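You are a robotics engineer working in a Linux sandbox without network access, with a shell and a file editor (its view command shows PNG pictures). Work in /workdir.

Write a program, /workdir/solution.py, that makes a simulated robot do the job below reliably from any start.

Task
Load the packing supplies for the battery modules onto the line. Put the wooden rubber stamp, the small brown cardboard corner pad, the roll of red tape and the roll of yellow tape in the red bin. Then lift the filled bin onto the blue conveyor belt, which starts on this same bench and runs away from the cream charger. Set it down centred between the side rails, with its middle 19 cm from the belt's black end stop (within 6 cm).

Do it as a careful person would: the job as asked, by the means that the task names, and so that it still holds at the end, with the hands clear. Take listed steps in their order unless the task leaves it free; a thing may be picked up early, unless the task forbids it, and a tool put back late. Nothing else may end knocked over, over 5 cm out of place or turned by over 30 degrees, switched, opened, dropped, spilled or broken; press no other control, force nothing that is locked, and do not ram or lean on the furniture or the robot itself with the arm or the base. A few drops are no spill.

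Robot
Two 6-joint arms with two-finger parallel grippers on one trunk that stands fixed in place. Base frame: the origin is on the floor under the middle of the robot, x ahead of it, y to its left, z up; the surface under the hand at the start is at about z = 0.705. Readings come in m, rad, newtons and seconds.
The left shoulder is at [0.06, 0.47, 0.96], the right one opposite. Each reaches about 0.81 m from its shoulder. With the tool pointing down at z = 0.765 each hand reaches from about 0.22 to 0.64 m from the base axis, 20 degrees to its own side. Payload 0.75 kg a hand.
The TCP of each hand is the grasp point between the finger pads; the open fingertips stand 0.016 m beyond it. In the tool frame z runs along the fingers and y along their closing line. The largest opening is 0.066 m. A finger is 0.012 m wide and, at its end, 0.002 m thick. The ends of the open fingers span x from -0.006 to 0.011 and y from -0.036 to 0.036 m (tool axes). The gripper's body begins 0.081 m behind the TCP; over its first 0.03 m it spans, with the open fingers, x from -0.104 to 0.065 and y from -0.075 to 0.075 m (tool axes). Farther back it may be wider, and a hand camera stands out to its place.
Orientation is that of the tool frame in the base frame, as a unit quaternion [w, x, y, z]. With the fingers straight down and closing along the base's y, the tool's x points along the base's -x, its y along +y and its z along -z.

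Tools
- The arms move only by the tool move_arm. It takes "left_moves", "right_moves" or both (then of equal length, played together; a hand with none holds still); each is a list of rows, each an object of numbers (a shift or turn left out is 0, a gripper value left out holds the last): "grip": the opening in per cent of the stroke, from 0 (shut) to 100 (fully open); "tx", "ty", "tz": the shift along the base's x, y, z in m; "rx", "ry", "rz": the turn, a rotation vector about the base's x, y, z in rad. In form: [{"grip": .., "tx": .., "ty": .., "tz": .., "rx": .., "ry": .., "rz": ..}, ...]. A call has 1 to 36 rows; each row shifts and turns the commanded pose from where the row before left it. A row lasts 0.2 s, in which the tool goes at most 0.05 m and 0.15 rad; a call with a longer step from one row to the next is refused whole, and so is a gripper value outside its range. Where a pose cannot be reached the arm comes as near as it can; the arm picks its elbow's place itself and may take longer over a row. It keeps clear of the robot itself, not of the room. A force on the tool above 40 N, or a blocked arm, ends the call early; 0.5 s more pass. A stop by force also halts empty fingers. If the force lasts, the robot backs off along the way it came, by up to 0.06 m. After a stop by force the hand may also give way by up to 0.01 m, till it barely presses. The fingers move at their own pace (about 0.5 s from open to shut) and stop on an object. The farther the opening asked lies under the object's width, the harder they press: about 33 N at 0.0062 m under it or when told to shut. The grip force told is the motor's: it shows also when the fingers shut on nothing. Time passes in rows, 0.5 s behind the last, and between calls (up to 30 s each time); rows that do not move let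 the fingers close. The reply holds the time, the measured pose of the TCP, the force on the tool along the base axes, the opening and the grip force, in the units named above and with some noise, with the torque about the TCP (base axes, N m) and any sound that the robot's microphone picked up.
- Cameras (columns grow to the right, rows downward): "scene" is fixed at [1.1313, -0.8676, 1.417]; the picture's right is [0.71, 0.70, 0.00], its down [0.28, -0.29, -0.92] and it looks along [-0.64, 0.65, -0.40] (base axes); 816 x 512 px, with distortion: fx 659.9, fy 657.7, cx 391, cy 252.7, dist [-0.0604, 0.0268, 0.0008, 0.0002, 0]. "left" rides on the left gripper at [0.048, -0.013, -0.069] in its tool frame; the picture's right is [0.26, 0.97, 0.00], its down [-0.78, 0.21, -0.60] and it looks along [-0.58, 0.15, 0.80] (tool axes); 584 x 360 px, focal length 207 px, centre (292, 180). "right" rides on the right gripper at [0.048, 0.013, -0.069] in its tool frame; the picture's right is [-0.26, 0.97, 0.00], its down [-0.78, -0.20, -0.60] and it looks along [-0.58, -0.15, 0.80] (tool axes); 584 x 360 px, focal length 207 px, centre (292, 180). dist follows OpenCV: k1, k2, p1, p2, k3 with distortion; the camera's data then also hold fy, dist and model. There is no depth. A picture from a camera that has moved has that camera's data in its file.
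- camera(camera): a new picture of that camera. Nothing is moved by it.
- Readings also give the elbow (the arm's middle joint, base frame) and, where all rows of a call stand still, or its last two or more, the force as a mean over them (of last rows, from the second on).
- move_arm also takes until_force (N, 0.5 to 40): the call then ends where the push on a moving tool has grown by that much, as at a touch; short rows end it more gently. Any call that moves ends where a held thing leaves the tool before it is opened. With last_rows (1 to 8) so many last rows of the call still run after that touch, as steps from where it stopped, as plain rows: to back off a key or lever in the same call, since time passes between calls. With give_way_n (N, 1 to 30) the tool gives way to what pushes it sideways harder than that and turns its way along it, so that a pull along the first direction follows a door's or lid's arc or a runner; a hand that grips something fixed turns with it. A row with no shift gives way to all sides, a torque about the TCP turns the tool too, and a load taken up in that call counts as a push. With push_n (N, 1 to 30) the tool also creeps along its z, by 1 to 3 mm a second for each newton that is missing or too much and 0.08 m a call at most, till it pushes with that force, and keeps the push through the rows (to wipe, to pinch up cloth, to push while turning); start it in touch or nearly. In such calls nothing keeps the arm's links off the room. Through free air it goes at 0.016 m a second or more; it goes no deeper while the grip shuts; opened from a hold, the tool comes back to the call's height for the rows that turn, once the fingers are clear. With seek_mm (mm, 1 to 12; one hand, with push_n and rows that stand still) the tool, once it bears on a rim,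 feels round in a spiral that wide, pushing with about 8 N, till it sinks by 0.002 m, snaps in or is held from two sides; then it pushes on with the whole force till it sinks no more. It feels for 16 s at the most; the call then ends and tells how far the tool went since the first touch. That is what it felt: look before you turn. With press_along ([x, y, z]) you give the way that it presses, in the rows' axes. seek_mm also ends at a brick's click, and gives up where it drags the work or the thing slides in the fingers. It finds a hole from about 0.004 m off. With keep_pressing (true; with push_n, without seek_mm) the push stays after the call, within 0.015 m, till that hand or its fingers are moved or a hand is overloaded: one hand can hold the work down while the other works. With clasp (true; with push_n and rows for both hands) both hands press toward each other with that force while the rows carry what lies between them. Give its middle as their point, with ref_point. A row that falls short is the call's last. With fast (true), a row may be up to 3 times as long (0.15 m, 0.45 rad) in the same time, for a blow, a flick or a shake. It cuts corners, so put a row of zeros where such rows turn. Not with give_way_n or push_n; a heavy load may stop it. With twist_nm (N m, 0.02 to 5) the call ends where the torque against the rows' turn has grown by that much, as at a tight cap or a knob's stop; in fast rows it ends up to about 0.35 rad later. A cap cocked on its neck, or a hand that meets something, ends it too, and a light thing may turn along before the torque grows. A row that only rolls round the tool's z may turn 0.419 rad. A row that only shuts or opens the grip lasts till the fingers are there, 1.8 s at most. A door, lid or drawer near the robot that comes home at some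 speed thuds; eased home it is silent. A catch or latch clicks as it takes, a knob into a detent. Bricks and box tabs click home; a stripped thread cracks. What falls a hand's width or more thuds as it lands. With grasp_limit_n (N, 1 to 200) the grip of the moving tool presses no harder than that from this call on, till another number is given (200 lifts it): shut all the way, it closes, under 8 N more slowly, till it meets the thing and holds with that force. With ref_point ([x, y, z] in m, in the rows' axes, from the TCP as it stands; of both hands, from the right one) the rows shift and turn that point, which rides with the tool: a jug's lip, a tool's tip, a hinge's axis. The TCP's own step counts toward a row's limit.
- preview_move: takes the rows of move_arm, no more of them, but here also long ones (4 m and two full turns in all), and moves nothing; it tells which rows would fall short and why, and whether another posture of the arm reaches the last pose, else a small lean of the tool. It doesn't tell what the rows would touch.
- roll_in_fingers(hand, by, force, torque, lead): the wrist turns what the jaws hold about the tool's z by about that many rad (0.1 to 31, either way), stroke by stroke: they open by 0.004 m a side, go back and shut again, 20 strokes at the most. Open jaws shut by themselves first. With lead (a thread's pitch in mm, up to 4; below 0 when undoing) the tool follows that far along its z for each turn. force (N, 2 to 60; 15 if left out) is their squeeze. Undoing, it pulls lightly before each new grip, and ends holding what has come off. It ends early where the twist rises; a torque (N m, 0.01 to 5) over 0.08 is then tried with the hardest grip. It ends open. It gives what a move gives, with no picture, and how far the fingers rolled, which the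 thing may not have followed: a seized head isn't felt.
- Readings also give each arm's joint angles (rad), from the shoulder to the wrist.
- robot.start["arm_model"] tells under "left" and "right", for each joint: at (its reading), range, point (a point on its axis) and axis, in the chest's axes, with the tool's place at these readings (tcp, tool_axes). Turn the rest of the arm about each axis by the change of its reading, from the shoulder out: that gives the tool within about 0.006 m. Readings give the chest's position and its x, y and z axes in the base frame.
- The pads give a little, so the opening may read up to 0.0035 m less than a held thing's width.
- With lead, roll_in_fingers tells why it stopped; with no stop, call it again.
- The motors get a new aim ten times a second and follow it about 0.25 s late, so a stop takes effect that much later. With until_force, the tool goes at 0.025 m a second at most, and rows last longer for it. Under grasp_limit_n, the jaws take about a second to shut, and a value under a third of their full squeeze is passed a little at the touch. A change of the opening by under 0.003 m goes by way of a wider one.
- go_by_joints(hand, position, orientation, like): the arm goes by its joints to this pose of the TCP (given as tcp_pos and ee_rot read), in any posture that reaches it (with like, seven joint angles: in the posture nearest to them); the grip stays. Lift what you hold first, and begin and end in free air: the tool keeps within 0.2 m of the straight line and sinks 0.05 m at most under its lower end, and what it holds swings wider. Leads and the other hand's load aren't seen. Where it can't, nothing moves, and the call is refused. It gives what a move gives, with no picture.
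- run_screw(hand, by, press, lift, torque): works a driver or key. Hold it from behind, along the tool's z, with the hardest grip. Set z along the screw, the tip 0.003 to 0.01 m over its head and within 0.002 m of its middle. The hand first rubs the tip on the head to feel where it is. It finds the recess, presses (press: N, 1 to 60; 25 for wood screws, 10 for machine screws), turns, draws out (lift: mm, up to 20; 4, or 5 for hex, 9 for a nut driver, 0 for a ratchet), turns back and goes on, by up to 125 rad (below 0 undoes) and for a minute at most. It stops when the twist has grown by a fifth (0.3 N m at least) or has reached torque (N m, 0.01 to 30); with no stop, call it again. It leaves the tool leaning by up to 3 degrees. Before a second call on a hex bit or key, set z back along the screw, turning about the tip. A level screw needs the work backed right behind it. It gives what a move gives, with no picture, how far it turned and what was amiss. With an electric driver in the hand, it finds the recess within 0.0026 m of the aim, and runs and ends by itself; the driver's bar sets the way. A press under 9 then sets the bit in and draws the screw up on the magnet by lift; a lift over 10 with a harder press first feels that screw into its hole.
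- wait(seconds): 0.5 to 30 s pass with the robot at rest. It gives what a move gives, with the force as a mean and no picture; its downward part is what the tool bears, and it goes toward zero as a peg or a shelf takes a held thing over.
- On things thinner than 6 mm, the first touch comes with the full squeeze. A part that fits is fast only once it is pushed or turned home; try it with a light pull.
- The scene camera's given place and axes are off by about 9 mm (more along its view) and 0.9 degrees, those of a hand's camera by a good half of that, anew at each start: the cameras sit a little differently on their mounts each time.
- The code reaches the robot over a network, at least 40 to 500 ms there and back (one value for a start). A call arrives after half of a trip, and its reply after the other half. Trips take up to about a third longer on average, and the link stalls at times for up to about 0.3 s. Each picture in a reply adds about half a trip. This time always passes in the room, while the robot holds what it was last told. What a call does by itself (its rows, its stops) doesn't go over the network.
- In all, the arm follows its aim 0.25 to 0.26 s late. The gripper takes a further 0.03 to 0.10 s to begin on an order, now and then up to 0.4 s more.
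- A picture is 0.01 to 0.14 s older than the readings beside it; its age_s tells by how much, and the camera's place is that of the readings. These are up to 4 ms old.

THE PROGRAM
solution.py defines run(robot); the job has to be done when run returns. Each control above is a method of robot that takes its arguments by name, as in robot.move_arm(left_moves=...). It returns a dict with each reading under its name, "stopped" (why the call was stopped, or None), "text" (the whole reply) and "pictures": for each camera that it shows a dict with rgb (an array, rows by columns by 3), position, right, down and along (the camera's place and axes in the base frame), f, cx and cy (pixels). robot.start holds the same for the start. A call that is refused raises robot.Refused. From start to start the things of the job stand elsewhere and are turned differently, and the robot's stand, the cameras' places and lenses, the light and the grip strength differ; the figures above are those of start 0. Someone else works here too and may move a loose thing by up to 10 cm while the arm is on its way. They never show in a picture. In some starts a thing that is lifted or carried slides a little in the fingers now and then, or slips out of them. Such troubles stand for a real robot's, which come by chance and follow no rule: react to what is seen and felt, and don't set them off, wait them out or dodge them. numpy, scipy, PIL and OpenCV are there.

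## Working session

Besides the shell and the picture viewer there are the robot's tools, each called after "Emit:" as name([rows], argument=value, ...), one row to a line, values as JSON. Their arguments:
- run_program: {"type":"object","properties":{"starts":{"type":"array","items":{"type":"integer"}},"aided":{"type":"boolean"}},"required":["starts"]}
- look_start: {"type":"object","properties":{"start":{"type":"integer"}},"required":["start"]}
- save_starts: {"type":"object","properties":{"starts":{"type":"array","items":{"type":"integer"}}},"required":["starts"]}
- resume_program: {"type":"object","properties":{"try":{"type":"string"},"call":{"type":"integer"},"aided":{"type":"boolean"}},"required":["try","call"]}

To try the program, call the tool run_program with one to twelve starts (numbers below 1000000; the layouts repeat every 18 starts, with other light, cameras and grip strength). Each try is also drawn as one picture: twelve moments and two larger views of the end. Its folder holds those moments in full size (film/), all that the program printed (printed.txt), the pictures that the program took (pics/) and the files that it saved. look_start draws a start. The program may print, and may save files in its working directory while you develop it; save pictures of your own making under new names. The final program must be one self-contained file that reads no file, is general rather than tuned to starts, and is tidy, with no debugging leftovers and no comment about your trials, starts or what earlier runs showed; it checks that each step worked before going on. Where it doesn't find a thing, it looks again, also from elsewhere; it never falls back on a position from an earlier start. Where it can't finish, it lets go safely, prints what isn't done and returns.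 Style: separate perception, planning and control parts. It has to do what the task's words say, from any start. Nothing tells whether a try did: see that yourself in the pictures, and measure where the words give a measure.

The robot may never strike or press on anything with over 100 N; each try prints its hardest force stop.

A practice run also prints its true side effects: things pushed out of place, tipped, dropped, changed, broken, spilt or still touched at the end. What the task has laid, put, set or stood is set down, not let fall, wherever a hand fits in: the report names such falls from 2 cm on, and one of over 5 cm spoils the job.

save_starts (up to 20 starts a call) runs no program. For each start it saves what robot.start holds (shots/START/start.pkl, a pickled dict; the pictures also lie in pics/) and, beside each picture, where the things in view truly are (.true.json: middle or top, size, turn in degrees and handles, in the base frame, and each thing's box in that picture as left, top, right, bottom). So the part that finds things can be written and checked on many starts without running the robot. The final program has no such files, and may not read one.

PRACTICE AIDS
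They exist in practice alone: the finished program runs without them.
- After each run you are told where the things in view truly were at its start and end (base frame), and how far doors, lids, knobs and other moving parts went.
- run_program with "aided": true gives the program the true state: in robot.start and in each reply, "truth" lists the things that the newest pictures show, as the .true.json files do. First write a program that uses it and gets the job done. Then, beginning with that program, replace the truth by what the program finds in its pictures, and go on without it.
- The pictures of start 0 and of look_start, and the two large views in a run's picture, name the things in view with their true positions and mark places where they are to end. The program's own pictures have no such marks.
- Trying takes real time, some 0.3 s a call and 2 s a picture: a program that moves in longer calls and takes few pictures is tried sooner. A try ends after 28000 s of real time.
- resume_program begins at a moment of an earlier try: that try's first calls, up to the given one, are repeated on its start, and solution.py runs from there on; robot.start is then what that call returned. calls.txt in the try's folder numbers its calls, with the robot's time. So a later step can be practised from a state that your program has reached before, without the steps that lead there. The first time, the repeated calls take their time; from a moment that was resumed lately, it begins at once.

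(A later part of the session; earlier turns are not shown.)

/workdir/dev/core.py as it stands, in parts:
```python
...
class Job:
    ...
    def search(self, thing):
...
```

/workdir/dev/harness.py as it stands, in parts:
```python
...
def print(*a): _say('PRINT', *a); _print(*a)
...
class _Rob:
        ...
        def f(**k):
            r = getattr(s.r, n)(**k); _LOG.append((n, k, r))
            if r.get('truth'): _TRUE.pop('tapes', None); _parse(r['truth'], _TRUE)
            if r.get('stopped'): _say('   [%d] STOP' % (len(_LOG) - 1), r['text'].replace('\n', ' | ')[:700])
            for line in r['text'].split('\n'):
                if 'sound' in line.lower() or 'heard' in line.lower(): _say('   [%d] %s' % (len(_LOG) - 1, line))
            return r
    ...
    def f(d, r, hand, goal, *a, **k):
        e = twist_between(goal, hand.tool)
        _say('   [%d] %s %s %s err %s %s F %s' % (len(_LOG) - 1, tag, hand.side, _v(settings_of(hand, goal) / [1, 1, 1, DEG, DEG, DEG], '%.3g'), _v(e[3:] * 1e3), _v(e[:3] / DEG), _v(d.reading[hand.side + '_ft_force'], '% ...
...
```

```bash
cd /workdir/runs; cat 010_start2/trace.txt | cut -c1-200
```

```text
   [1] travel left (0.36,0.16,1.05,-20,0,0) err (1.9,1.7,7.1) (-1.2,-0.5,-0.0) F (1,-2,7)
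   [3] travel left (0.5,0.38,1.03,-90,0,0) err (-0.0,-0.9,2.5) (0.2,-0.1,-0.1) F (-20,4,-9)
   [5] travel left (0.38,0.44,1.03,0,0,0) err (-0.2,0.6,-4.2) (-0.3,0.1,0.4) F (16,-1,6)
   [7] travel right (0.33,-0.2,1.03,6.36e-15,0,0) err (3.1,-1.2,4.6) (0.5,-0.7,0.3) F (14,13,6)
   [9] travel right (0.42,-0.2,1,90,0,0) err (-0.0,0.7,2.3) (0.2,0.5,-0.2) F (-16,-11,-7)
   [11] travel right (0.42,-0.36,0.98,90,0,0) err (0.3,-0.6,-1.8) (-0.1,0.3,0.2) F (16,5,3)
   [13] travel right (0.34,-0.42,0.98,0,0,0) err (0.7,-1.0,0.7) (-0.5,-0.2,-0.1) F (14,3,1)
   [15] travel right (0.23,-0.51,1,-60,0,0) err (-0.6,0.8,1.4) (0.3,-0.0,0.1) F (12,-2,2)
   [16] look scene : bin(-20,-14,0;0) pal(-16,-14,-0;0) con(-22,-21,0;0) cha(-14,-16,-0;0) sta(-16,-16,-0;9) pad? red(-17,-17,-0;0) yel(-18,-16,-0;-0)
   [16] look left : bin(-15,-10,0;0) pal(-13,-11,-0;0) con(-14,-17,1;-0) cha(-14,-15,0;0) sta(-16,-12,-0;5) pad(-15,-15,-0;2) red(-17,-14,-0;0) yel?
   [16] look left : bin(-11,-10,0;-1) pal(-9,-11,-1;0) con(-8,-16,1;-0) sta(-12,-12,-0;3) pad(-11,-16,-0;1) red(-13,-13,-0;0) yel?
   [16] look left : bin(-6,-9,-0;-0) pal(-6,-11,-1;0) con(-3,-17,1;-0) cha(-8,-15,0;0) sta(-9,-11,-0;3) pad(-9,-16,-0;1) yel?
   [16] look left : bin(-7,-11,-0;0) con(-5,-20,1;-0) yel?
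   [16] look right : bin(-4,-8,-0;0) pal(-3,-10,-1;1) cha(0,-14,0;1) sta(-3,-11,-0;2) pad(-1,-14,-0;1) red(-4,-14,-0;0) yel(-2,-11,0;-0)
   [16] look right : bin(-4,-6,-0;0) pal(-1,-9,-1;1) cha(4,-12,1;1) sta(-1,-10,-0;2) pad(1,-13,-0;1) red(-1,-13,-0;0) yel(-0,-10,0;-0)
   [16] look right : bin(-7,-8,-0;0) pal(-4,-11,-1;0) con(-4,-16,1;0) sta(-6,-11,-0;2) pad(-3,-14,-0;1) red(-5,-13,-0;0) yel(-4,-11,0;-0)
   [16] look right : bin(-6,-7,-0;0) pal(-4,-9,-1;0) cha(-1,-12,1;0) sta(-4,-10,-0;2) pad(-3,-12,-0;1) red(-4,-12,-0;0) yel(-4,-10,0;0)
   [16] look right : cha(-0,-11,1;0) pad(-2,-11,-1;1) red(-4,-11,-0;0)
   [16] look left : bin(7,-10,0;1) pal(10,-11,-1;1) con(11,-12,1;1) sta(-2,-13,-0;-4) pad(13,-16,-1;-0) red(7,-13,-0;0)
   [16] look left : bin(0,-10,-0;1) pal(5,-9,-2;2) con(-10,-11,2;2) sta(8,-15,-1;-2) pad(16,-19,-0;1) red(11,-19,-0;0)
   [16] look left : bin(3,-11,-0;0) pal(4,-13,-2;0) con(3,-17,3;0) cha(11,-24,1;1) sta(2,-14,-0;-4) pad(5,-20,-1;-0)
   [16] look left : bin(3,-11,-1;1) con(-1,-17,3;1)
   [16] look right : bin(0,-11,-1;0) pal(3,-13,-2;1) cha(11,-19,1;1) sta(3,-15,-0;-2) pad(7,-18,-1;0) red(3,-18,-0;0) yel(4,-14,0;-0)
   [16] look right : bin(0,-10,-1;1) pal(4,-12,-2;1) cha(11,-17,1;1) sta(3,-14,-0;-2) pad(8,-17,-1;1) red(4,-17,-0;0) yel(4,-13,-0;-0)
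   [16] look right : bin(-2,-12,-1;0) pal(1,-14,-3;0) con(-1,-18,3;0) sta(-1,-15,-0;-2) pad(2,-18,-1;1) red(0,-18,0;0) yel(0,-15,-0;-0)
   [16] look right : bin(-2,-10,-1;0) pal(1,-12,-3;0) cha(4,-16,2;0) sta(-1,-13,-0;-2) pad(1,-15,-1;1) red(-0,-16,-0;0) yel(0,-13,-0;0)
   [16] look right : cha(4,-15,2;0) pad(1,-14,-1;1) red(-0,-14,-0;0)
   [16] look scene : bin(-3,-9,-0;0) pal(0,-11,-2;0) con(1,-15,3;0) cha(3,-15,1;0) sta(-1,-12,-0;-2) pad(1,-15,-1;1) red(-1,-14,-0;0) yel(-1,-12,-0;0)
  plan_bin_grip 2s ('left', '3.0')
   [17] travel left (0.423,0.184,0.981,9.5,-4.94,-0.00151) err (0.8,-0.9,2.5) (-0.1,0.2,-0.6) F (-14,13,-6)
   [18] grip left 0.050 -> 0.0499 0 N
   [19] look left red bin: bin(-2,-10,-0;-0) pal(0,-11,-2;0) con(0,-15,3;0) yel(-0,-13,0;0)
  plan_bin_grip 1s ('left', '2.5')
   [20] approach left (0.424,0.184,0.926,8.9,-4.91,-0.00957) err (1.3,1.1,-1.1) (-0.1,-0.2,-0.2) F (3,-2,6)
   [21] look left red bin: bin(4,-9,-0;-0) pal(0,-11,-2;0) con(0,-15,3;-0)
   [22] approach left (0.431,0.184,0.913,8.77,-4.91,-0.0142) err (-0.7,0.9,-0.7) (-0.3,0.2,0.2) F (1,-3,6)
   [23] approach left (0.431,0.184,0.856,8.77,-4.91,-0.0142) err (-0.1,-1.3,0.6) (0.1,-0.2,-0.3) F (4,-2,6)
   [23] descend left (0.431,0.184,0.856,8.77,-4.91,-0.0142) err (-0.1,-1.3,0.6) (0.1,-0.2,-0.3) F (4,-2,6)
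   [24] grip left 0.000 -> 0.0029 28 N
   [26] look scene red bin: bin(6,-7,4;0) pal(-0,-10,-2;0) con(-0,-14,3;0) cha(3,-14,1;0) sta(-1,-12,-0;-1) pad(1,-16,-1;0) red(-1,-14,-0;0) yel(-1,-12,0;0)
      bin in hand tilt (-0.3,0.2) z 0.775 grip (80,0,98)
   [28] look scene red bin: bin(1,-8,7;0) pal(-0,-10,-2;0) con(0,-14,3;0) cha(4,-13,1;0) sta(-1,-11,-0;-1) pad(1,-15,-1;0) red(-0,-13,-0;0) yel(-0,-11,0;0)
      bin in hand tilt (1.1,-0.9) z 0.786 grip (80,-4,99)
   [29] look left : 
   [30] approach left (0.449,0.224,0.888,-0.748,-4.68,0.111) err (0.3,0.6,1.2) (0.0,0.1,0.0) F (0,-0,-12)
   [31] look scene red bin: bin(-5,-10,1;0) pal(-0,-9,-2;0) con(0,-13,3;0) cha(4,-13,1;0) sta(-1,-11,-0;-1) pad(1,-15,-1;0) red(-0,-13,-0;0) yel(-0,-11,0;0)
      bin in hand tilt (0.3,0.2) z 0.788 grip (80,-9,102)
   [33] approach left (0.455,0.225,0.886,-0.567,-4.46,0.171) err (-0.0,-1.1,1.4) (0.1,-0.0,0.2) F (-16,10,-4)
   [34] approach left (0.455,0.225,0.869,-0.567,-4.46,0.171) err (1.0,-1.3,6.8) (-0.8,-0.4,-0.1) F (7,-4,19)
   [35] descend left (0.455,0.225,0.869,-0.567,-4.46,0.171) err (1.9,-0.8,7.3) (-0.3,-1.0,0.1) F (5,-2,24)
   [36] grip left 0.050 -> 0.0497 0 N
   [38] look scene red bin: bin(-6,-10,-1;0) pal(-1,-9,-2;0) con(0,-13,3;0) cha(4,-12,1;0) sta(-1,-11,-0;-1) pad(1,-15,-1;-0) red(-0,-12,-0;0) yel(-0,-10,0;0)
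   [39] look left red bin: bin(2,-9,0;0) con(-0,-13,3;0)
  pick rubber stamp left cost 4.8 gap 40 (3,-2,63)
  pick rubber stamp left cost 4.8 gap 40 (3,-2,63)
   [40] travel left (0.353,-0.129,0.923,-42.6,0.0208,-40) err (-0.2,1.6,1.6) (-0.1,0.3,-0.1) F (-0,-0,5)
   [41] grip left 0.056 -> 0.0557 0 N
   [42] look left rubber stamp: pal(-0,-8,-2;0) cha(3,-12,1;0) sta(-2,-8,-0;-1) pad(0,-13,-1;0) yel(-1,-9,0;0)
  pick rubber stamp left cost 4.2 gap 40 (3,-2,63)
   [44] approach left (0.352,-0.127,0.868,-43.3,0.0218,-40) err (0.4,-0.6,1.3) (-0.1,-0.4,-0.4) F (-8,21,3)
   [45] look left rubber stamp: pal(-1,-8,-2;0) cha(3,-11,1;0) sta(-3,-8,-0;-2) pad(0,-13,-1;0) yel(-2,-8,-0;0)
   [48] approach left (0.351,-0.126,0.855,-43.8,0.0146,-40) err (-0.1,0.0,1.0) (-0.0,0.1,-0.0) F (7,-20,-7)
   [49] approach left (0.351,-0.126,0.833,-43.8,0.0146,-40) err (0.0,1.3,0.8) (0.1,-0.0,0.0) F (-2,1,5)
   [49] descend left (0.351,-0.126,0.833,-43.8,0.0146,-40) err (0.0,1.3,0.8) (0.1,-0.0,0.0) F (-2,1,5)
   [50] grip left 0.000 -> 0.0273 28 N
  place rubber stamp left cost 2.5 gap 13 (0.379,0.104,0.775)
   [52] travel left (0.38,0.0989,0.984,-121,-0.0276,-40.5) err (0.3,-0.3,2.7) (-0.4,-0.1,-0.2) F (-17,10,-4)
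   [53] look scene red bin: bin(1,-9,0;0) pal(-1,-8,-2;0) con(1,-12,3;-0) cha(3,-11,1;0) pad(0,-13,-1;0) red(-1,-11,-0;0) yel(-1,-9,-0;0)
   [54] look left : bin(-2,-6,-0;0) pal(-1,-8,-2;0) cha(3,-11,1;0) pad(-0,-13,-1;0) yel(-0,-8,-0;0)
  place rubber stamp left cost 2.6 gap 11 (0.376,0.106,0.775)
   [55] approach left (0.376,0.101,0.854,-120,-0.194,-40.6) err (-0.7,-0.6,-0.7) (0.1,-0.1,-0.1) F (4,-2,6)
   [56] approach left (0.376,0.101,0.837,-120,-0.194,-40.6) err (-0.1,-0.1,1.4) (-0.2,0.5,0.1) F (0,0,8)
   [56] descend left (0.376,0.101,0.837,-120,-0.194,-40.6) err (-0.1,-0.1,1.4) (-0.2,0.5,0.1) F (0,0,8)
   [57] grip left 0.056 -> 0.0563 0 N
   [59] look left rubber stamp: bin(-1,-6,-0;0) cha(3,-11,1;0) sta(0,-5,1;2) pad(-0,-12,-1;0)
  pick corner pad right cost 16.0 gap 0 (-33,-5,26)
  slide corner pad right cost 8.8 [-0.04  0.    0.  ]
  slide corner pad right cost 8.8 [-0.04  0.    0.  ]
   [60] travel left (0.38,0.44,1.03,0,0,0) err (-1.5,-1.2,3.5) (-0.2,-0.5,-0.5) F (-13,1,-6)
   [61] travel right (0.412,-0.331,0.828,8.25,0.0793,-0.0232) err (4.2,0.1,1.2) (0.5,-0.4,0.3) F (-12,-5,3)
   [62] grip right 0.000 -> 0.0000 22 N
   [63] look right corner pad: cha(4,-10,1;0) pad(1,-9,-1;0) yel(-1,-7,0;0)
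  slide corner pad right cost 8.5 [-0.04  0.    0.  ]
   [64] approach right (0.413,-0.327,0.773,8.32,0.0781,-0.0312) err (-1.4,-2.0,-0.9) (-0.4,0.3,-0.4) F (5,1,6)
   [65] look right corner pad: pad(1,-8,-1;0)
   [66] approach right (0.413,-0.327,0.743,8.29,0.0713,-0.0293) err (1.5,0.9,1.0) (0.1,-0.1,0.6) F (-10,-4,6)
   [67] drag right (0.384,-0.323,0.741) time: 162.4 | left_tcp_pos: [0.3802, 0.4445, 1.0316] | left_ee_rot: [0.02, 0.024, 0.999, 0.025] | left_ft_force: [-4.9, 0.8, -1.2] | left_moment: [0.03, -0.16, 
   [69] look right corner pad: cha(4,-10,1;0) pad(-0,-8,-1;0) red(-1,-8,-0;0) yel(-0,-7,0;0)
  pick corner pad right cost 4.9 gap 12 (-3,0,23)
  slide corner pad right cost 7.9 [0.   0.02 0.  ]
  pick corner pad right cost 4.9 gap 12 (-3,0,23)
   [70] travel right (0.371,-0.324,0.817,98.2,-0.0315,-0.0708) err (0.1,-0.5,2.0) (-0.1,-0.1,-0.1) F (5,2,5)
   [71] grip right 0.063 -> 0.0627 0 N
   [72] look right corner pad: pal(-0,-7,-2;0) cha(3,-9,1;0) pad(-1,-11,-1;0) red(-2,-10,-1;0) yel(-1,-7,0;0)
  pick corner pad right cost 4.4 gap 12 (-3,0,23)
   [73] approach right (0.37,-0.327,0.762,98.2,-0.0288,-0.08) err (-0.1,-0.4,1.8) (0.1,0.1,-0.1) F (4,2,7)
   [74] look right corner pad: pad(-1,-10,-1;0) red(-1,-9,-1;0) yel(-0,-7,0;0)
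   [75] approach right (0.371,-0.326,0.749,98.4,-0.0264,-0.0986) err (-0.4,0.1,0.2) (-0.2,-0.2,0.2) F (4,0,6)
   [76] approach right (0.371,-0.326,0.727,98.4,-0.0264,-0.0986) err (2.9,1.3,0.3) (0.5,-0.3,-0.5) F (-11,-4,8)
   [77] descend right (0.371,-0.326,0.727,98.4,-0.0264,-0.0986) err (-2.1,-1.0,-1.8) (-0.3,0.2,-0.1) F (9,4,-9)
   [78] grip right 0.000 -> 0.0488 28 N
  place corner pad right cost 4.7 gap 12 (0.353,-0.028,0.770)
   [81] travel right (0.358,-0.0275,0.841,-59.5,0.49,0.297) err (1.9,0.7,3.1) (-0.6,0.2,0.2) F (-14,-21,0)
   [82] look scene red bin: bin(-2,-8,-0;0) pal(-0,-7,-2;0) con(0,-10,3;0) cha(4,-9,1;0) sta(-7,-7,0;5) red(-1,-9,-1;0) yel(-0,-7,0;0)
   [83] look right : cha(4,-8,1;0) yel(0,-7,0;0)
  place corner pad right cost 4.3 gap 12 (0.353,-0.027,0.770)
   [84] approach right (0.359,-0.027,0.806,-59.4,0.503,0.294) err (0.2,-0.9,-0.8) (-0.4,0.4,0.1) F (3,5,5)
   [85] approach right (0.359,-0.027,0.789,-59.4,0.503,0.294) err (-0.0,-0.0,4.4) (0.1,-0.3,-0.3) F (4,3,11)
   [86] descend right (0.359,-0.027,0.789,-59.4,0.503,0.294) err (2.5,3.4,4.5) (0.8,-0.4,0.1) F (-15,-19,11)
   [87] grip right 0.063 -> 0.0631 0 N
   [89] look right corner pad: bin(-1,-5,-0;1) pal(0,-6,-1;0) cha(4,-8,1;0) pad(-1,-7,-1;0) red(-0,-10,-1;0) yel(-0,-7,0;0)
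  pick corner pad left cost 1.7 gap 12 (-1,2,26)
  slide corner pad right cost 4.4 [-0.02 -0.01  0.  ]
  pick corner pad left cost 1.7 gap 12 (-1,2,26)
   [90] travel right (0.23,-0.51,1,-60,0,0) err (-0.1,-1.9,3.5) (-0.1,-0.3,0.3) F (3,1,-10)
   [91] travel left (0.359,-0.0242,0.886,-59.8,8,-9.98) err (-3.5,0.1,-2.8) (0.3,-0.2,-0.0) F (2,-3,6)
   [92] grip left 0.063 -> 0.0634 0 N
   [93] look left corner pad: bin(-1,-4,-0;1) pal(0,-6,-1;0) cha(4,-8,1;0) pad(-1,-6,-1;0) yel(-0,-6,0;-0)
  pick corner pad left cost 1.2 gap 11 (-1,0,23)
   [94] approach left (0.36,-0.0226,0.828,-59.8,0.042,-10) err (1.0,-0.9,1.8) (-0.1,-0.1,-0.3) F (0,-2,5)
   [95] look left corner pad: bin(-2,-3,-0;1) pal(0,-6,-1;0) cha(4,-8,1;0) pad(-1,-6,-1;0) yel(-0,-6,0;-0)
   [96] approach left (0.361,-0.0222,0.815,-59.8,-0.0574,-10.1) err (0.3,0.5,0.3) (-0.2,0.1,0.4) F (1,-3,4)
   [97] approach left (0.361,-0.0222,0.793,-59.8,-0.0574,-10.1) err (-0.9,-1.2,0.1) (-0.3,-0.2,-0.2) F (3,-5,6)
   [97] descend left (0.361,-0.0222,0.793,-59.8,-0.0574,-10.1) err (-0.9,-1.2,0.1) (-0.3,-0.2,-0.2) F (3,-5,6)
   [98] grip left 0.000 -> 0.0488 28 N
  place corner pad left cost 1.0 gap 13 (0.508,0.132,0.775)
   [100] travel left (0.507,0.131,0.942,-60.8,-0.183,-9.81) err (1.4,-0.1,4.3) (-0.3,-0.0,0.4) F (-19,14,-5)
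   [101] look scene red bin: bin(-2,-5,-0;1) pal(0,-6,-1;0) con(1,-10,3;0) cha(4,-8,1;0) sta(-14,-8,0;5) red(-1,-9,-1;0) yel(-0,-7,0;-0)
   [102] look left : bin(3,-4,0;0) pal(-0,-6,-1;0) red(-1,-9,-1;0)
  place corner pad left cost 0.6 gap 13 (0.513,0.130,0.775)
   [103] approach left (0.512,0.129,0.812,-61.3,-0.115,-9.82) err (-0.3,0.8,-0.1) (-0.0,0.0,0.3) F (4,-3,6)
   [104] approach left (0.512,0.129,0.795,-61.3,-0.115,-9.82) err (0.0,1.0,4.3) (-0.0,-0.1,0.1) F (-14,12,8)
   [105] descend left (0.512,0.129,0.795,-61.3,-0.115,-9.82) err (3.1,-1.6,3.3) (-0.4,-0.5,-0.1) F (-18,14,9)
   [106] grip left 0.063 -> 0.0629 0 N
   [108] look left corner pad: bin(4,-4,1;1) cha(4,-8,1;0) pad(-1,-4,0;-0)
  pick red tape right cost 5.0 gap 12 (20,-15,21)
  pick red tape right cost 5.0 gap 12 (20,-15,21)
   [109] travel left (0.38,0.44,1.03,0,0,0) err (1.5,2.2,1.8) (0.4,0.3,0.4) F (17,-3,4)
   [110] travel right (0.321,-0.267,0.815,46.1,0.0474,0.0471) err (1.5,3.0,-3.1) (-0.8,-0.5,0.0) F (-10,-8,4)
   [111] grip right 0.036 -> 0.0359 0 N
   [112] look right red tape: pal(-0,-6,-1;0) cha(4,-8,1;0) red(-0,-7,-0;0) yel(-1,-7,0;-0)
  pick red tape right cost 4.4 gap 15 (20,-15,21)
   [113] approach right (0.321,-0.266,0.761,46,0.0491,0.0425) err (-1.9,-1.6,0.1) (-0.1,0.0,-0.3) F (3,3,7)
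   [114] look right red tape: red(-1,-6,0;0) yel(-1,-6,0;-0)
PRINT Setback: the red tape has moved.
  pick red tape right cost 4.9 gap 15 (-15,20,21)
  pick red tape right cost 4.9 gap 15 (-15,20,21)
   [116] travel right (0.309,-0.297,0.816,45.8,-0.00147,-0.00108) err (-1.6,-0.4,-0.1) (-0.1,-0.0,-0.2) F (11,9,-5)
   [117] grip right 0.036 -> 0.0359 0 N
   [118] look right red tape: pal(-0,-5,-1;0) red(-0,-7,1;0) yel(-1,-6,-0;-0)
  pick red tape right cost 4.6 gap 15 (-15,20,21)
   [119] approach right (0.309,-0.297,0.762,45.5,-0.00153,-0.00145) err (-0.3,-1.1,2.4) (0.1,-0.3,-0.1) F (2,-0,7)
   [120] look right red tape: red(-1,-6,1;0) yel(-1,-6,-0;-0)
   [123] approach right (0.309,-0.297,0.749,46,-0.00182,-0.00335) err (1.1,-0.1,0.5) (-0.1,0.2,0.4) F (-6,-2,-6)
   [124] approach right (0.309,-0.297,0.727,46,-0.00182,-0.00335) err (0.5,1.4,0.1) (0.2,-0.2,-0.3) F (-6,-5,7)
   [124] descend right (0.309,-0.297,0.727,46,-0.00182,-0.00335) err (0.5,1.4,0.1) (0.2,-0.2,-0.3) F (-6,-5,7)
   [125] grip right 0.000 -> 0.0130 27 N
  place red tape right cost 5.0 gap 15 (0.353,-0.066,0.771)
   [127] travel right (0.339,-0.0443,0.841,45.1,0.328,-0.212) err (2.4,1.0,2.7) (0.2,-0.9,-0.0) F (-11,-18,-1)
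   [128] look scene red bin: bin(1,-6,1;0) pal(-1,-5,-1;0) con(1,-9,3;0) cha(4,-8,1;0) sta(-27,-11,0;5) yel(-0,-6,-0;-0)
   [129] look right : bin(4,-6,1;1) pal(-1,-5,-1;0) yel(3,-6,0;-0)
  place red tape right cost 4.8 gap 12 (0.352,-0.066,0.770)
   [130] approach right (0.338,-0.0441,0.806,45,0.309,-0.229) err (-1.3,0.9,0.3) (0.2,0.4,-0.0) F (3,3,5)
   [131] approach right (0.338,-0.0441,0.789,45,0.309,-0.229) err (0.9,1.0,3.7) (0.5,-0.4,0.1) F (3,4,11)
   [132] descend right (0.338,-0.0441,0.789,45,0.309,-0.229) err (1.5,1.3,3.8) (0.3,-0.4,-0.1) F (-10,-17,9)
   [133] grip right 0.036 -> 0.0356 0 N
   [135] look right red tape: bin(4,-6,1;1) pal(-2,-5,-1;0) red(5,-8,-1;0) yel(4,-7,0;-0)
  pick red tape left cost 1.7 gap 12 (-21,-12,22)
  pick red tape left cost 1.7 gap 12 (-21,-12,22)
   [136] travel right (0.23,-0.51,1,-60,0,0) err (2.6,-0.9,4.0) (-0.3,-0.2,0.5) F (1,2,-10)
   [137] travel left (0.333,-0.0739,0.882,-58.7,-0.000333,-20) err (1.4,-1.0,-3.3) (0.1,0.0,-0.4) F (3,-5,5)
   [138] grip left 0.036 -> 0.0359 0 N
   [139] look left red tape: pal(-2,-5,-1;0) cha(4,-8,0;0) red(0,-7,-1;0) yel(1,-6,-0;-0)
  pick red tape left cost 1.3 gap 12 (-21,-12,22)
   [140] approach left (0.328,-0.0727,0.827,-58.4,0.0144,-20) err (-0.1,-0.8,0.8) (0.0,0.1,0.0) F (3,-4,5)
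   [141] look left red tape: pal(-1,-5,-1;0) cha(4,-8,0;0) red(-1,-7,-1;0) yel(-0,-6,-0;-0)
   [142] approach left (0.327,-0.0723,0.814,-59.6,0.0158,-20) err (0.3,0.6,0.3) (0.1,0.1,0.1) F (2,-6,6)
   [143] approach left (0.327,-0.0723,0.792,-59.6,0.0158,-20) err (0.3,0.3,0.4) (-0.3,-0.0,0.1) F (3,-4,5)
   [143] descend left (0.327,-0.0723,0.792,-59.6,0.0158,-20) err (0.3,0.3,0.4) (-0.3,-0.0,0.1) F (3,-4,5)
   [144] grip left 0.000 -> 0.0141 28 N
  place red tape left cost 1.2 gap 12 (0.382,0.177,0.776)
   [147] travel left (0.407,0.176,0.941,90,0.166,-20.2) err (1.0,-0.9,3.9) (0.2,-0.1,-0.0) F (-14,17,-4)
   [148] look scene red bin: bin(3,-6,1;0) pal(-1,-5,-1;0) con(1,-10,3;0) cha(4,-8,0;0) sta(-35,-12,0;5) yel(0,-6,-0;-0)
   [149] look left : bin(3,-7,1;0) con(1,-10,3;0)
  place red tape left cost 1.2 gap 10 (0.381,0.177,0.776)
   [150] approach left (0.406,0.176,0.811,89.6,0.177,-20.2) err (-0.5,0.0,-0.5) (-0.1,-0.2,0.2) F (3,-4,6)
   [151] approach left (0.406,0.176,0.794,89.6,0.177,-20.2) err (-0.5,0.7,-0.5) (0.0,0.2,0.0) F (-0,-1,10)
   [151] descend left (0.406,0.176,0.794,89.6,0.177,-20.2) err (-0.5,0.7,-0.5) (0.0,0.2,0.0) F (-0,-1,10)
   [152] grip left 0.036 -> 0.0361 0 N
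   [154] look left red tape: red(3,-8,3;-0)
  pick yellow tape right cost 6.3 gap 15 (20,-15,21)
  pick yellow tape right cost 6.3 gap 15 (20,-15,21)
   [155] travel left (0.38,0.44,1.03,0,0,0) err (0.5,0.2,4.8) (-0.9,0.1,0.1) F (1,-2,-10)
   [156] travel right (0.48,-0.152,0.882,43.6,-0.00483,0.0306) err (0.2,2.3,-6.1) (-0.7,-0.1,0.3) F (-19,-15,-3)
   [157] grip right 0.036 -> 0.0356 0 N
   [158] look right yellow tape: pal(-1,-5,-1;0) yel(1,-6,-0;-0)
  pick yellow tape right cost 5.9 gap 15 (20,-15,21)
   [159] approach right (0.482,-0.152,0.827,43.7,-0.00257,0.0217) err (-1.7,-1.1,1.1) (0.1,0.2,-0.1) F (4,3,6)
   [160] look right yellow tape: pal(-1,-5,-1;0) yel(1,-6,-0;-0)
   [161] approach right (0.481,-0.152,0.814,43.9,-0.00539,0.0177) err (-0.5,-0.3,-0.2) (-0.1,0.1,-0.2) F (2,2,5)
   [162] approach right (0.481,-0.152,0.792,43.9,-0.00539,0.0177) err (-0.3,0.3,0.3) (-0.1,0.2,-0.2) F (4,4,5)
   [162] descend right (0.481,-0.152,0.792,43.9,-0.00539,0.0177) err (-0.3,0.3,0.3) (-0.1,0.2,-0.2) F (4,4,5)
   [163] grip right 0.000 -> 0.0130 28 N
  place yellow tape right cost 6.3 gap 12 (0.352,-0.026,0.770)
   [165] travel right (0.368,-0.0453,0.841,30.2,0.15,0.242) err (0.4,0.8,3.6) (-0.0,-0.1,-0.2) F (-13,-17,-2)
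   [166] look scene red bin: bin(1,-6,1;0) pal(-1,-5,-1;0) con(1,-10,3;0) cha(4,-8,0;0) sta(3,-4,1;2) red(-8,-5,2;-0)
   [167] look right : bin(1,-4,1;0) pal(-1,-5,-1;0)
  place yellow tape right cost 5.9 gap 12 (0.352,-0.026,0.770)
   [168] approach right (0.368,-0.0452,0.806,30.2,0.145,0.237) err (-0.7,-1.3,-1.6) (-0.0,0.1,0.3) F (1,2,6)
   [169] approach right (0.368,-0.0452,0.789,30.2,0.145,0.237) err (1.1,-1.0,7.0) (-0.1,-0.3,-0.2) F (-10,-15,12)
   [170] descend right (0.368,-0.0452,0.789,30.2,0.145,0.237) err (2.0,3.6,7.6) (0.8,-1.0,-0.0) F (-4,-7,18)
   [171] grip right 0.036 -> 0.0359 0 N
   [173] look right yellow tape: bin(0,-4,1;0) pal(-1,-5,-1;0) yel(-0,-6,0;-0)
  pick yellow tape left cost 7.9 gap 14 (-20,14,21)
  pick yellow tape left cost 7.9 gap 14 (-20,14,21)
   [174] travel right (0.23,-0.51,1,-60,0,0) err (0.7,-2.2,4.2) (-0.4,-0.2,0.4) F (2,1,-10)
   [175] travel left (0.331,0.00207,0.883,45.4,0.00983,-10) err (-2.1,-0.6,-6.7) (-0.5,0.8,0.0) F (2,-4,6)
   [176] grip left 0.036 -> 0.0361 0 N
   [177] look left yellow tape: bin(1,-5,1;0) pal(-0,-5,-1;0) yel(-1,-6,0;-0)
  pick yellow tape left cost 7.5 gap 14 (-20,14,21)
   [178] approach left (0.33,0.00201,0.828,45.9,-0.00865,-10) err (0.1,0.0,-0.2) (-0.1,0.1,0.2) F (1,-5,5)
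   [179] look left yellow tape: yel(-1,-6,0;0)
   [180] approach left (0.33,0.00158,0.815,46.9,-0.039,-10) err (0.0,0.5,-0.7) (-0.1,-0.2,-0.2) F (2,-3,6)
   [181] approach left (0.33,0.00158,0.793,46.9,-0.039,-10) err (-0.4,1.6,-0.8) (0.6,0.1,-0.1) F (-3,8,4)
   [181] descend left (0.33,0.00158,0.793,46.9,-0.039,-10) err (-0.4,1.6,-0.8) (0.6,0.1,-0.1) F (-3,8,4)
   [182] grip left 0.000 -> 0.0139 28 N
  place yellow tape left cost 8.3 gap 13 (0.480,0.126,0.793)
   [185] travel left (0.506,0.124,0.958,-90.5,0.825,-11) err (1.8,1.4,4.2) (0.1,0.2,0.3) F (-25,18,-6)
   [186] look scene red bin: bin(1,-6,1;0) pal(-0,-5,-1;0) con(2,-10,3;0) cha(4,-8,0;0) sta(1,-4,1;3) red(-14,-6,2;0)
   [187] look left : bin(3,-5,1;0) pal(-0,-5,-1;0) cha(4,-8,0;0) sta(-1,-5,1;1)
  place yellow tape left cost 6.7 gap 7 (0.538,0.177,0.775)
   [189] travel left (0.513,0.185,0.94,74.8,-0.385,-9.95) err (0.3,-0.5,0.1) (0.0,0.1,-0.1) F (-25,17,-6)
   [190] look scene red bin: bin(3,-6,1;0) pal(-1,-5,-1;0) con(2,-10,3;0) cha(4,-8,0;0) sta(-11,-7,1;1)
   [191] look left : bin(2,-6,1;0) red(1,-5,3;0)
  place yellow tape left cost 4.8 gap 12 (0.537,0.152,0.775)
   [192] travel left (0.515,0.166,0.94,59.7,-1.46,-10) err (-1.2,1.0,-4.7) (0.6,0.5,0.0) F (12,-10,-2)
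   [193] look scene red bin: bin(3,-6,1;0) pal(-1,-5,-1;0) con(2,-10,3;0) cha(4,-8,0;0) sta(-20,-7,1;1) red(-4,-3,2;0)
   [194] look left : bin(2,-7,1;1)
  place yellow tape left cost 4.4 gap 11 (0.536,0.152,0.775)
   [198] approach left (0.515,0.166,0.81,59.9,0.536,-10.1) err (2.3,-0.7,2.0) (-0.1,-0.7,0.0) F (16,-12,18)
   [199] approach left (0.515,0.166,0.793,59.9,0.536,-10.1) err (3.6,-1.5,18.8) (-0.5,-1.1,-0.2) F (4,-4,31)
   [199] descend left (0.515,0.166,0.793,59.9,0.536,-10.1) err (3.6,-1.5,18.8) (-0.5,-1.1,-0.2) F (4,-4,31)
   [200] grip left 0.036 -> 0.0354 0 N
   [202] look left yellow tape: bin(5,-8,1;-1) red(8,-4,3;-0)
PRINT Setback: the yellow tape is not where it was.
   [204] look scene yellow tape: bin(4,-7,1;-1) pal(-0,-5,-1;0) con(2,-10,3;0) cha(5,-8,0;0) sta(-18,-8,1;1) red(9,-2,3;-0) yel?
   [205] travel left (0.492,0.183,0.996,-33.6,0,0) err (0.2,0.2,4.4) (-0.4,-0.2,0.4) F (-19,12,-7)
   [206] grip left 0.066 -> 0.0658 0 N
   [207] look left yellow tape: bin(3,-7,1;-0) pal(-0,-5,-1;0) con(3,-10,3;0) pad(2,-11,1;0) yel(4,-9,7;0)
  plan_bin_grip 1s ('left', '8.2')
   [208] travel left (0.451,0.221,0.981,-0.258,-5.13,0.318) err (-0.8,0.5,-3.9) (0.4,0.1,-0.0) F (19,-12,2)
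   [209] grip left 0.050 -> 0.0497 0 N
   [210] look left red bin: bin(4,-7,1;-1) pal(-0,-5,-1;0) con(3,-11,3;0) pad(5,-12,1;-0) yel(3,-11,7;0)
  plan_bin_grip 1s ('left', '7.9')
   [212] approach left (0.452,0.221,0.926,-0.694,-5.15,0.311) err (-0.7,-0.2,-0.5) (0.1,-0.0,-0.1) F (-15,11,-2)
   [213] look left red bin: bin(4,-6,1;-1) con(2,-11,3;-0) pad(5,-12,1;-1) yel(3,-11,7;-0)
   [214] approach left (0.453,0.221,0.913,-1.15,-5.14,0.316) err (0.1,-0.1,-0.6) (0.4,0.2,-0.1) F (2,-2,5)
   [215] approach left (0.453,0.221,0.856,-1.15,-5.14,0.316) err (0.1,0.1,1.0) (-0.2,0.1,-0.0) F (3,-2,6)
   [215] descend left (0.453,0.221,0.856,-1.15,-5.14,0.316) err (0.1,0.1,1.0) (-0.2,0.1,-0.0) F (3,-2,6)
   [216] grip left 0.000 -> 0.0031 28 N
   [218] look scene red bin: bin(1,-4,6;0) pal(-0,-5,-1;0) con(3,-11,3;-0) cha(5,-8,0;0)
      bin in hand tilt (1.4,-1.9) z 0.777 grip (80,-2,86)
   [220] look scene red bin: bin(1,-3,7;1) pal(-0,-5,-1;0) con(3,-11,3;0) cha(5,-8,0;0)
      bin in hand tilt (0.1,-2.4) z 0.807 grip (80,-6,85)
   [222] look scene red bin: bin(-2,-4,4;1) pal(-0,-5,-1;0) con(3,-11,3;0) cha(5,-8,0;0)
      bin in hand tilt (-0.9,-0.6) z 0.817 grip (80,-6,85)
   [224] look scene red bin: bin(-5,-5,1;1) pal(-0,-5,-1;0) con(3,-11,3;0) cha(5,-8,0;0)
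      bin in hand tilt (0.1,-0.0) z 0.810 grip (80,-5,84)
   [226] look scene red bin: bin(-3,-4,3;1) pal(-0,-5,-1;0) con(3,-11,3;0) cha(5,-8,0;0)
      bin in hand tilt (0.6,-0.2) z 0.803 grip (80,-4,85)
   [228] look scene red bin: bin(1,-4,2;1) pal(-0,-5,-1;0) con(2,-11,3;0) cha(5,-8,0;0)
      bin in hand tilt (-0.4,0.4) z 0.813 grip (80,-5,85)
   [230] look scene red bin: bin(-1,-4,2;1) pal(-1,-5,-1;0) con(2,-11,3;0) cha(5,-8,0;0)
      bin in hand tilt (0.1,-0.3) z 0.807 grip (80,-8,90)
   [231] look left : 
   [233] approach left (0.488,0.467,0.873,88.4,-8.29,0.906) err (-0.3,-0.2,0.3) (-0.2,-0.3,-0.2) F (3,-1,2)
   [234] look scene red bin: bin(2,-5,1;1) pal(-1,-5,-1;0) con(2,-10,3;0) cha(5,-8,0;0)
      bin in hand tilt (-0.2,0.3) z 0.784 grip (80,-8,89)
   [235] approach left (0.487,0.468,0.867,89,-8.34,0.957) err (0.2,2.1,-0.6) (0.1,0.1,0.6) F (2,-0,3)
   [236] approach left (0.487,0.468,0.85,89,-8.34,0.957) err (-0.2,-3.4,0.4) (-0.3,-0.3,-0.4) F (2,-0,2)
   [237] descend left (0.487,0.468,0.85,89,-8.34,0.957) err (0.4,1.1,0.5) (0.2,0.2,-0.1) F (-18,-0,-3)
   [238] grip left 0.050 -> 0.0495 0 N
   [240] look scene red bin: bin(6,-3,3;-0) pal(-1,-5,-1;0) con(2,-10,3;0) cha(5,-8,0;0)
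   [241] look left red bin: bin(10,1,4;0) con(0,-10,3;0) pad(10,-0,4;0)
   [242] travel left (0.38,0.44,1.03,0,0,0) err (-0.5,-1.7,-0.4) (-0.2,0.5,-0.2) F (16,-1,2)
   [243] look left red bin: bin(4,-5,4;-1) pal(-0,-5,-1;0) con(0,-10,3;0) sta(-13,-28,3;-3) pad(2,-10,4;-2) yel(10,-7,9;-0)
   [244] look scene red bin: bin(6,-3,3;-0) pal(-0,-5,-1;0) con(0,-10,3;0) cha(5,-8,0;0)
```

View /workdir/runs/010_start2/film.png

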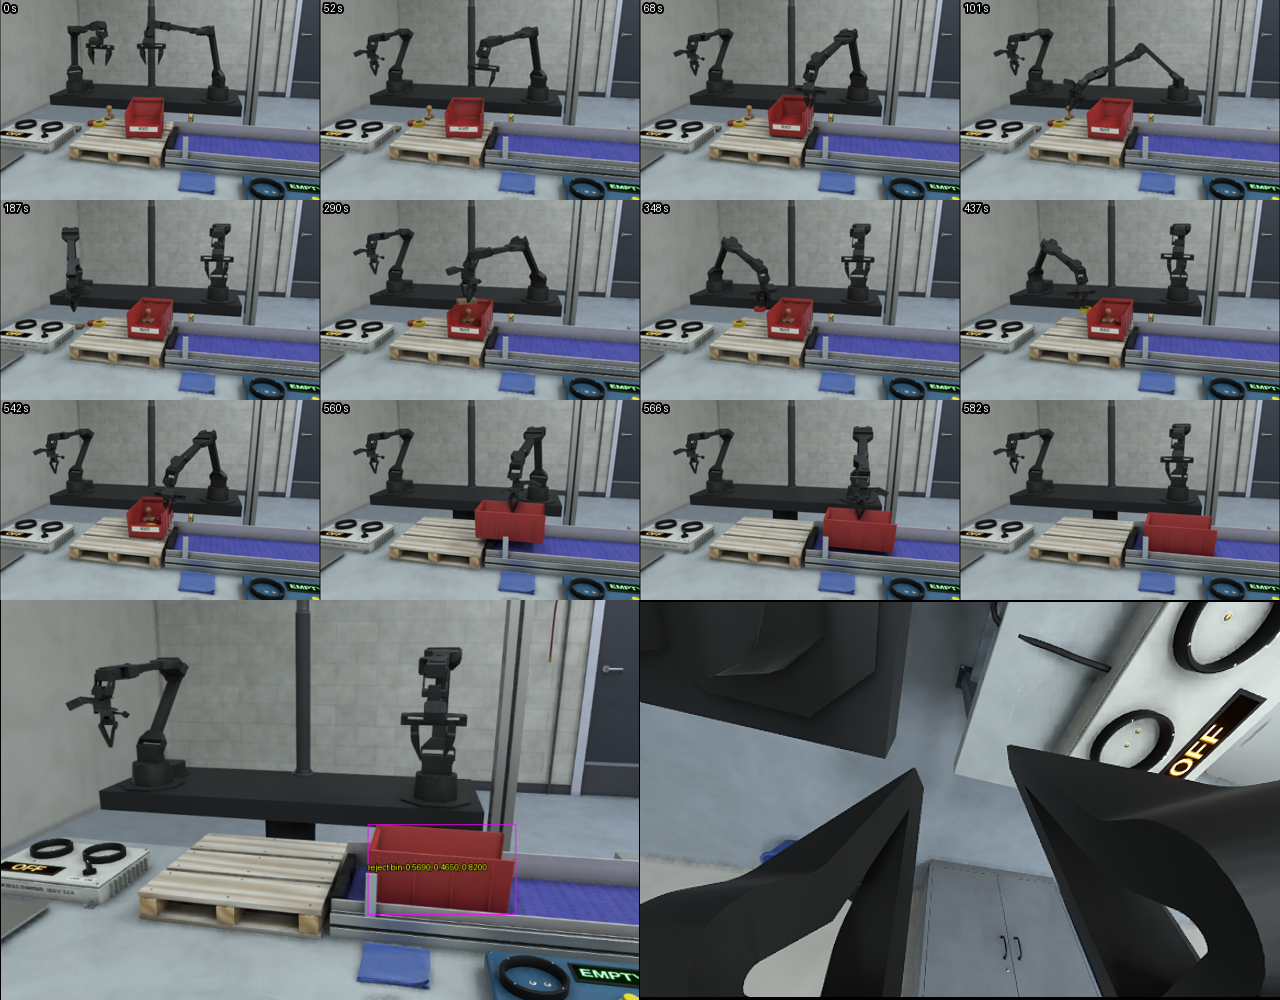

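```bash
cd /workdir/dev; cat > brief.py <<'E'
import sys,re,glob
def brief(d,lvl):
    print('==',d)
    for l in open(d+'/trace.txt'):
        l=l.rstrip()
        if 'PRINT' in l or 'STOP' in l or 'ound' in l or 'heard' in l: print(l[:170])
        elif 'descend' in l:
            e=[float(x) for x in re.search(r'err \((.*?)\)',l).group(1).split(',')]; f=[float(x) for x in re.search(r'F \((.*?)\)',l).group(1).split(',')]
            if max(map(abs,e))>(6 if lvl else 8) or f[2]>24: print(l.strip()[:130])
        elif lvl and l.startswith(('  pick','  place','  slide')):
            k=l.split('cost')[0]
            last[0],o=(k,l),last[0]
            if o and o[0]!=k: print(o[1])
    if lvl and last[0]: print(last[0][1]); last[0]=None
last=[None]
lvl=int(sys.argv[1])
for a in sys.argv[2:]:
    for d in sorted(glob.glob(f'/workdir/runs/{a}*')): brief(d,lvl)
E
python brief.py 1 010_start15 010_start9; grep -h "bin in hand\|drag" ../runs/010_start15/trace.txt ../runs/010_start9/trace.txt | cut -c1-80
```

```text
== /workdir/runs/010_start15
  pick rubber stamp right cost 8.9 gap 40 (4,0,61)
  place rubber stamp right cost 7.9 gap 40 (0.498,-0.047,0.770)
  pick rubber stamp left cost 4.6 gap 11 (-2,-3,63)
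  place rubber stamp left cost 2.4 gap 10 (0.463,0.113,0.774)
  pick corner pad left cost inf gap -54 (-35,-2,26)
  slide corner pad right cost 24.8 [-0.22  0.01  0.  ]
  pick corner pad right cost 12.5 gap 11 (7,-1,24)
  slide corner pad right cost 15.6 [-0.02  0.    0.  ]
  pick corner pad right cost 12.1 gap 11 (7,-1,24)
  place corner pad right cost 10.3 gap 13 (0.498,-0.028,0.770)
  pick corner pad left cost 6.8 gap 10 (12,-5,26)
  slide corner pad right cost 10.0 [-0.02  0.    0.  ]
  pick corner pad left cost 6.4 gap 10 (12,-5,26)
  place corner pad left cost 1.8 gap 8 (0.594,0.135,0.774)
  pick red tape right cost 13.8 gap 15 (25,8,18)
[148] descend right (0.473,-0.0165,0.787,-89.9,-0.0441,29.6) err (2.8,2.4,6.6) (0.8,-0.8,-0.4) F (0,-3,11)
  place red tape right cost 12.8 gap 13 (0.498,-0.008,0.770)
  pick red tape left cost 7.8 gap 7 (23,13,23)
  place red tape left cost 3.0 gap 11 (0.453,0.186,0.776)
  pick yellow tape right cost 13.6 gap 13 (10,-22,21)
  place yellow tape right cost 11.9 gap 13 (0.498,-0.048,0.770)
  pick yellow tape left cost 10.2 gap 12 (20,8,24)
[216] descend left (0.537,0.104,0.797,-122,15.5,-29.5) err (1.5,-1.5,7.8) (-0.7,-0.2,0.4) F (8,-3,17)
  place yellow tape left cost 7.5 gap 13 (0.520,0.113,0.774)
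== /workdir/runs/010_start9
  pick rubber stamp left cost 3.0 gap 40 (3,2,63)
  place rubber stamp left cost 1.5 gap 11 (0.336,0.121,0.773)
  pick corner pad right cost 6.8 gap 12 (-35,0,22)
  slide corner pad right cost 8.8 [-0.02 -0.01  0.  ]
  pick corner pad right cost 6.4 gap 11 (-35,0,22)
  place corner pad right cost 4.3 gap 13 (0.326,-0.026,0.769)
  pick corner pad left cost 1.9 gap 13 (-16,0,23)
  slide corner pad right cost 5.4 [0.02 0.   0.  ]
  pick corner pad left cost 1.6 gap 13 (-16,0,23)
  place corner pad left cost 1.1 gap 12 (0.471,0.152,0.773)
  pick red tape right cost 3.9 gap 15 (15,-20,21)
  place red tape right cost 3.9 gap 13 (0.343,-0.026,0.770)
  pick red tape left cost 0.8 gap 16 (-23,-8,21)
  place red tape left cost 0.7 gap 14 (0.351,0.191,0.774)
  pick yellow tape right cost 7.1 gap 16 (20,-15,21)
[174] descend right (0.363,-0.0425,0.788,45.3,-0.168,0.159) err (2.6,3.4,6.6) (0.7,-0.7,-0.4) F (-12,-16,12)
  place yellow tape right cost 7.2 gap 13 (0.344,-0.026,0.769)
  pick yellow tape left cost 4.2 gap 17 (21,10,23)
  place yellow tape left cost 4.0 gap 9 (0.398,0.143,0.774)
      bin in hand tilt (1.2,-0.0) z 0.785 grip (80,17,81)
      bin in hand tilt (0.2,-0.1) z 0.795 grip (80,14,83)
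      bin in hand tilt (0.1,0.3) z 0.796 grip (80,11,84)
      bin in hand tilt (0.2,-0.1) z 0.788 grip (80,10,84)
   [88] drag right (0.475,-0.217,0.743) time: 204.6 | left_tcp_pos: [0.3778, 0.4
      bin in hand tilt (1.2,-3.0) z 0.777 grip (80,-4,84)
      bin in hand tilt (0.6,-2.8) z 0.832 grip (80,-8,87)
      bin in hand tilt (-0.5,-0.9) z 0.840 grip (80,-7,86)
      bin in hand tilt (-0.9,-1.3) z 0.846 grip (80,-2,86)
      bin in hand tilt (0.6,-0.8) z 0.832 grip (80,-0,87)
      bin in hand tilt (0.2,0.2) z 0.841 grip (80,1,88)
      bin in hand tilt (-0.6,0.7) z 0.839 grip (80,-1,89)
      bin in hand tilt (-0.3,-0.3) z 0.783 grip (80,-0,89)
      bin in hand tilt (-0.1,-0.7) z 0.787 grip (80,-1,81)
      bin in hand tilt (-0.5,-0.3) z 0.777 grip (79,-1,104)
      bin in hand tilt (-0.7,0.1) z 0.789 grip (80,8,108)
      bin in hand tilt (0.9,1.9) z 0.787 grip (80,9,111)
      bin in hand tilt (-0.1,1.7) z 0.792 grip (80,10,111)
      bin in hand tilt (-0.0,0.0) z 0.787 grip (80,6,113)
      bin in hand tilt (0.7,-3.8) z 0.779 grip (-80,2,85)
      bin in hand tilt (-0.6,-0.2) z 0.877 grip (-80,2,85)
      bin in hand tilt (0.1,-0.6) z 0.879 grip (-80,2,85)
      bin in hand tilt (-0.6,-0.3) z 0.885 grip (-80,-1,84)
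      bin in hand tilt (-0.2,-0.5) z 0.880 grip (-80,-2,84)
      bin in hand tilt (0.6,-0.4) z 0.873 grip (-80,-5,85)
      bin in hand tilt (0.1,0.2) z 0.881 grip (-80,-5,85)
      bin in hand tilt (-0.1,-0.3) z 0.778 grip (-80,-5,90)
```

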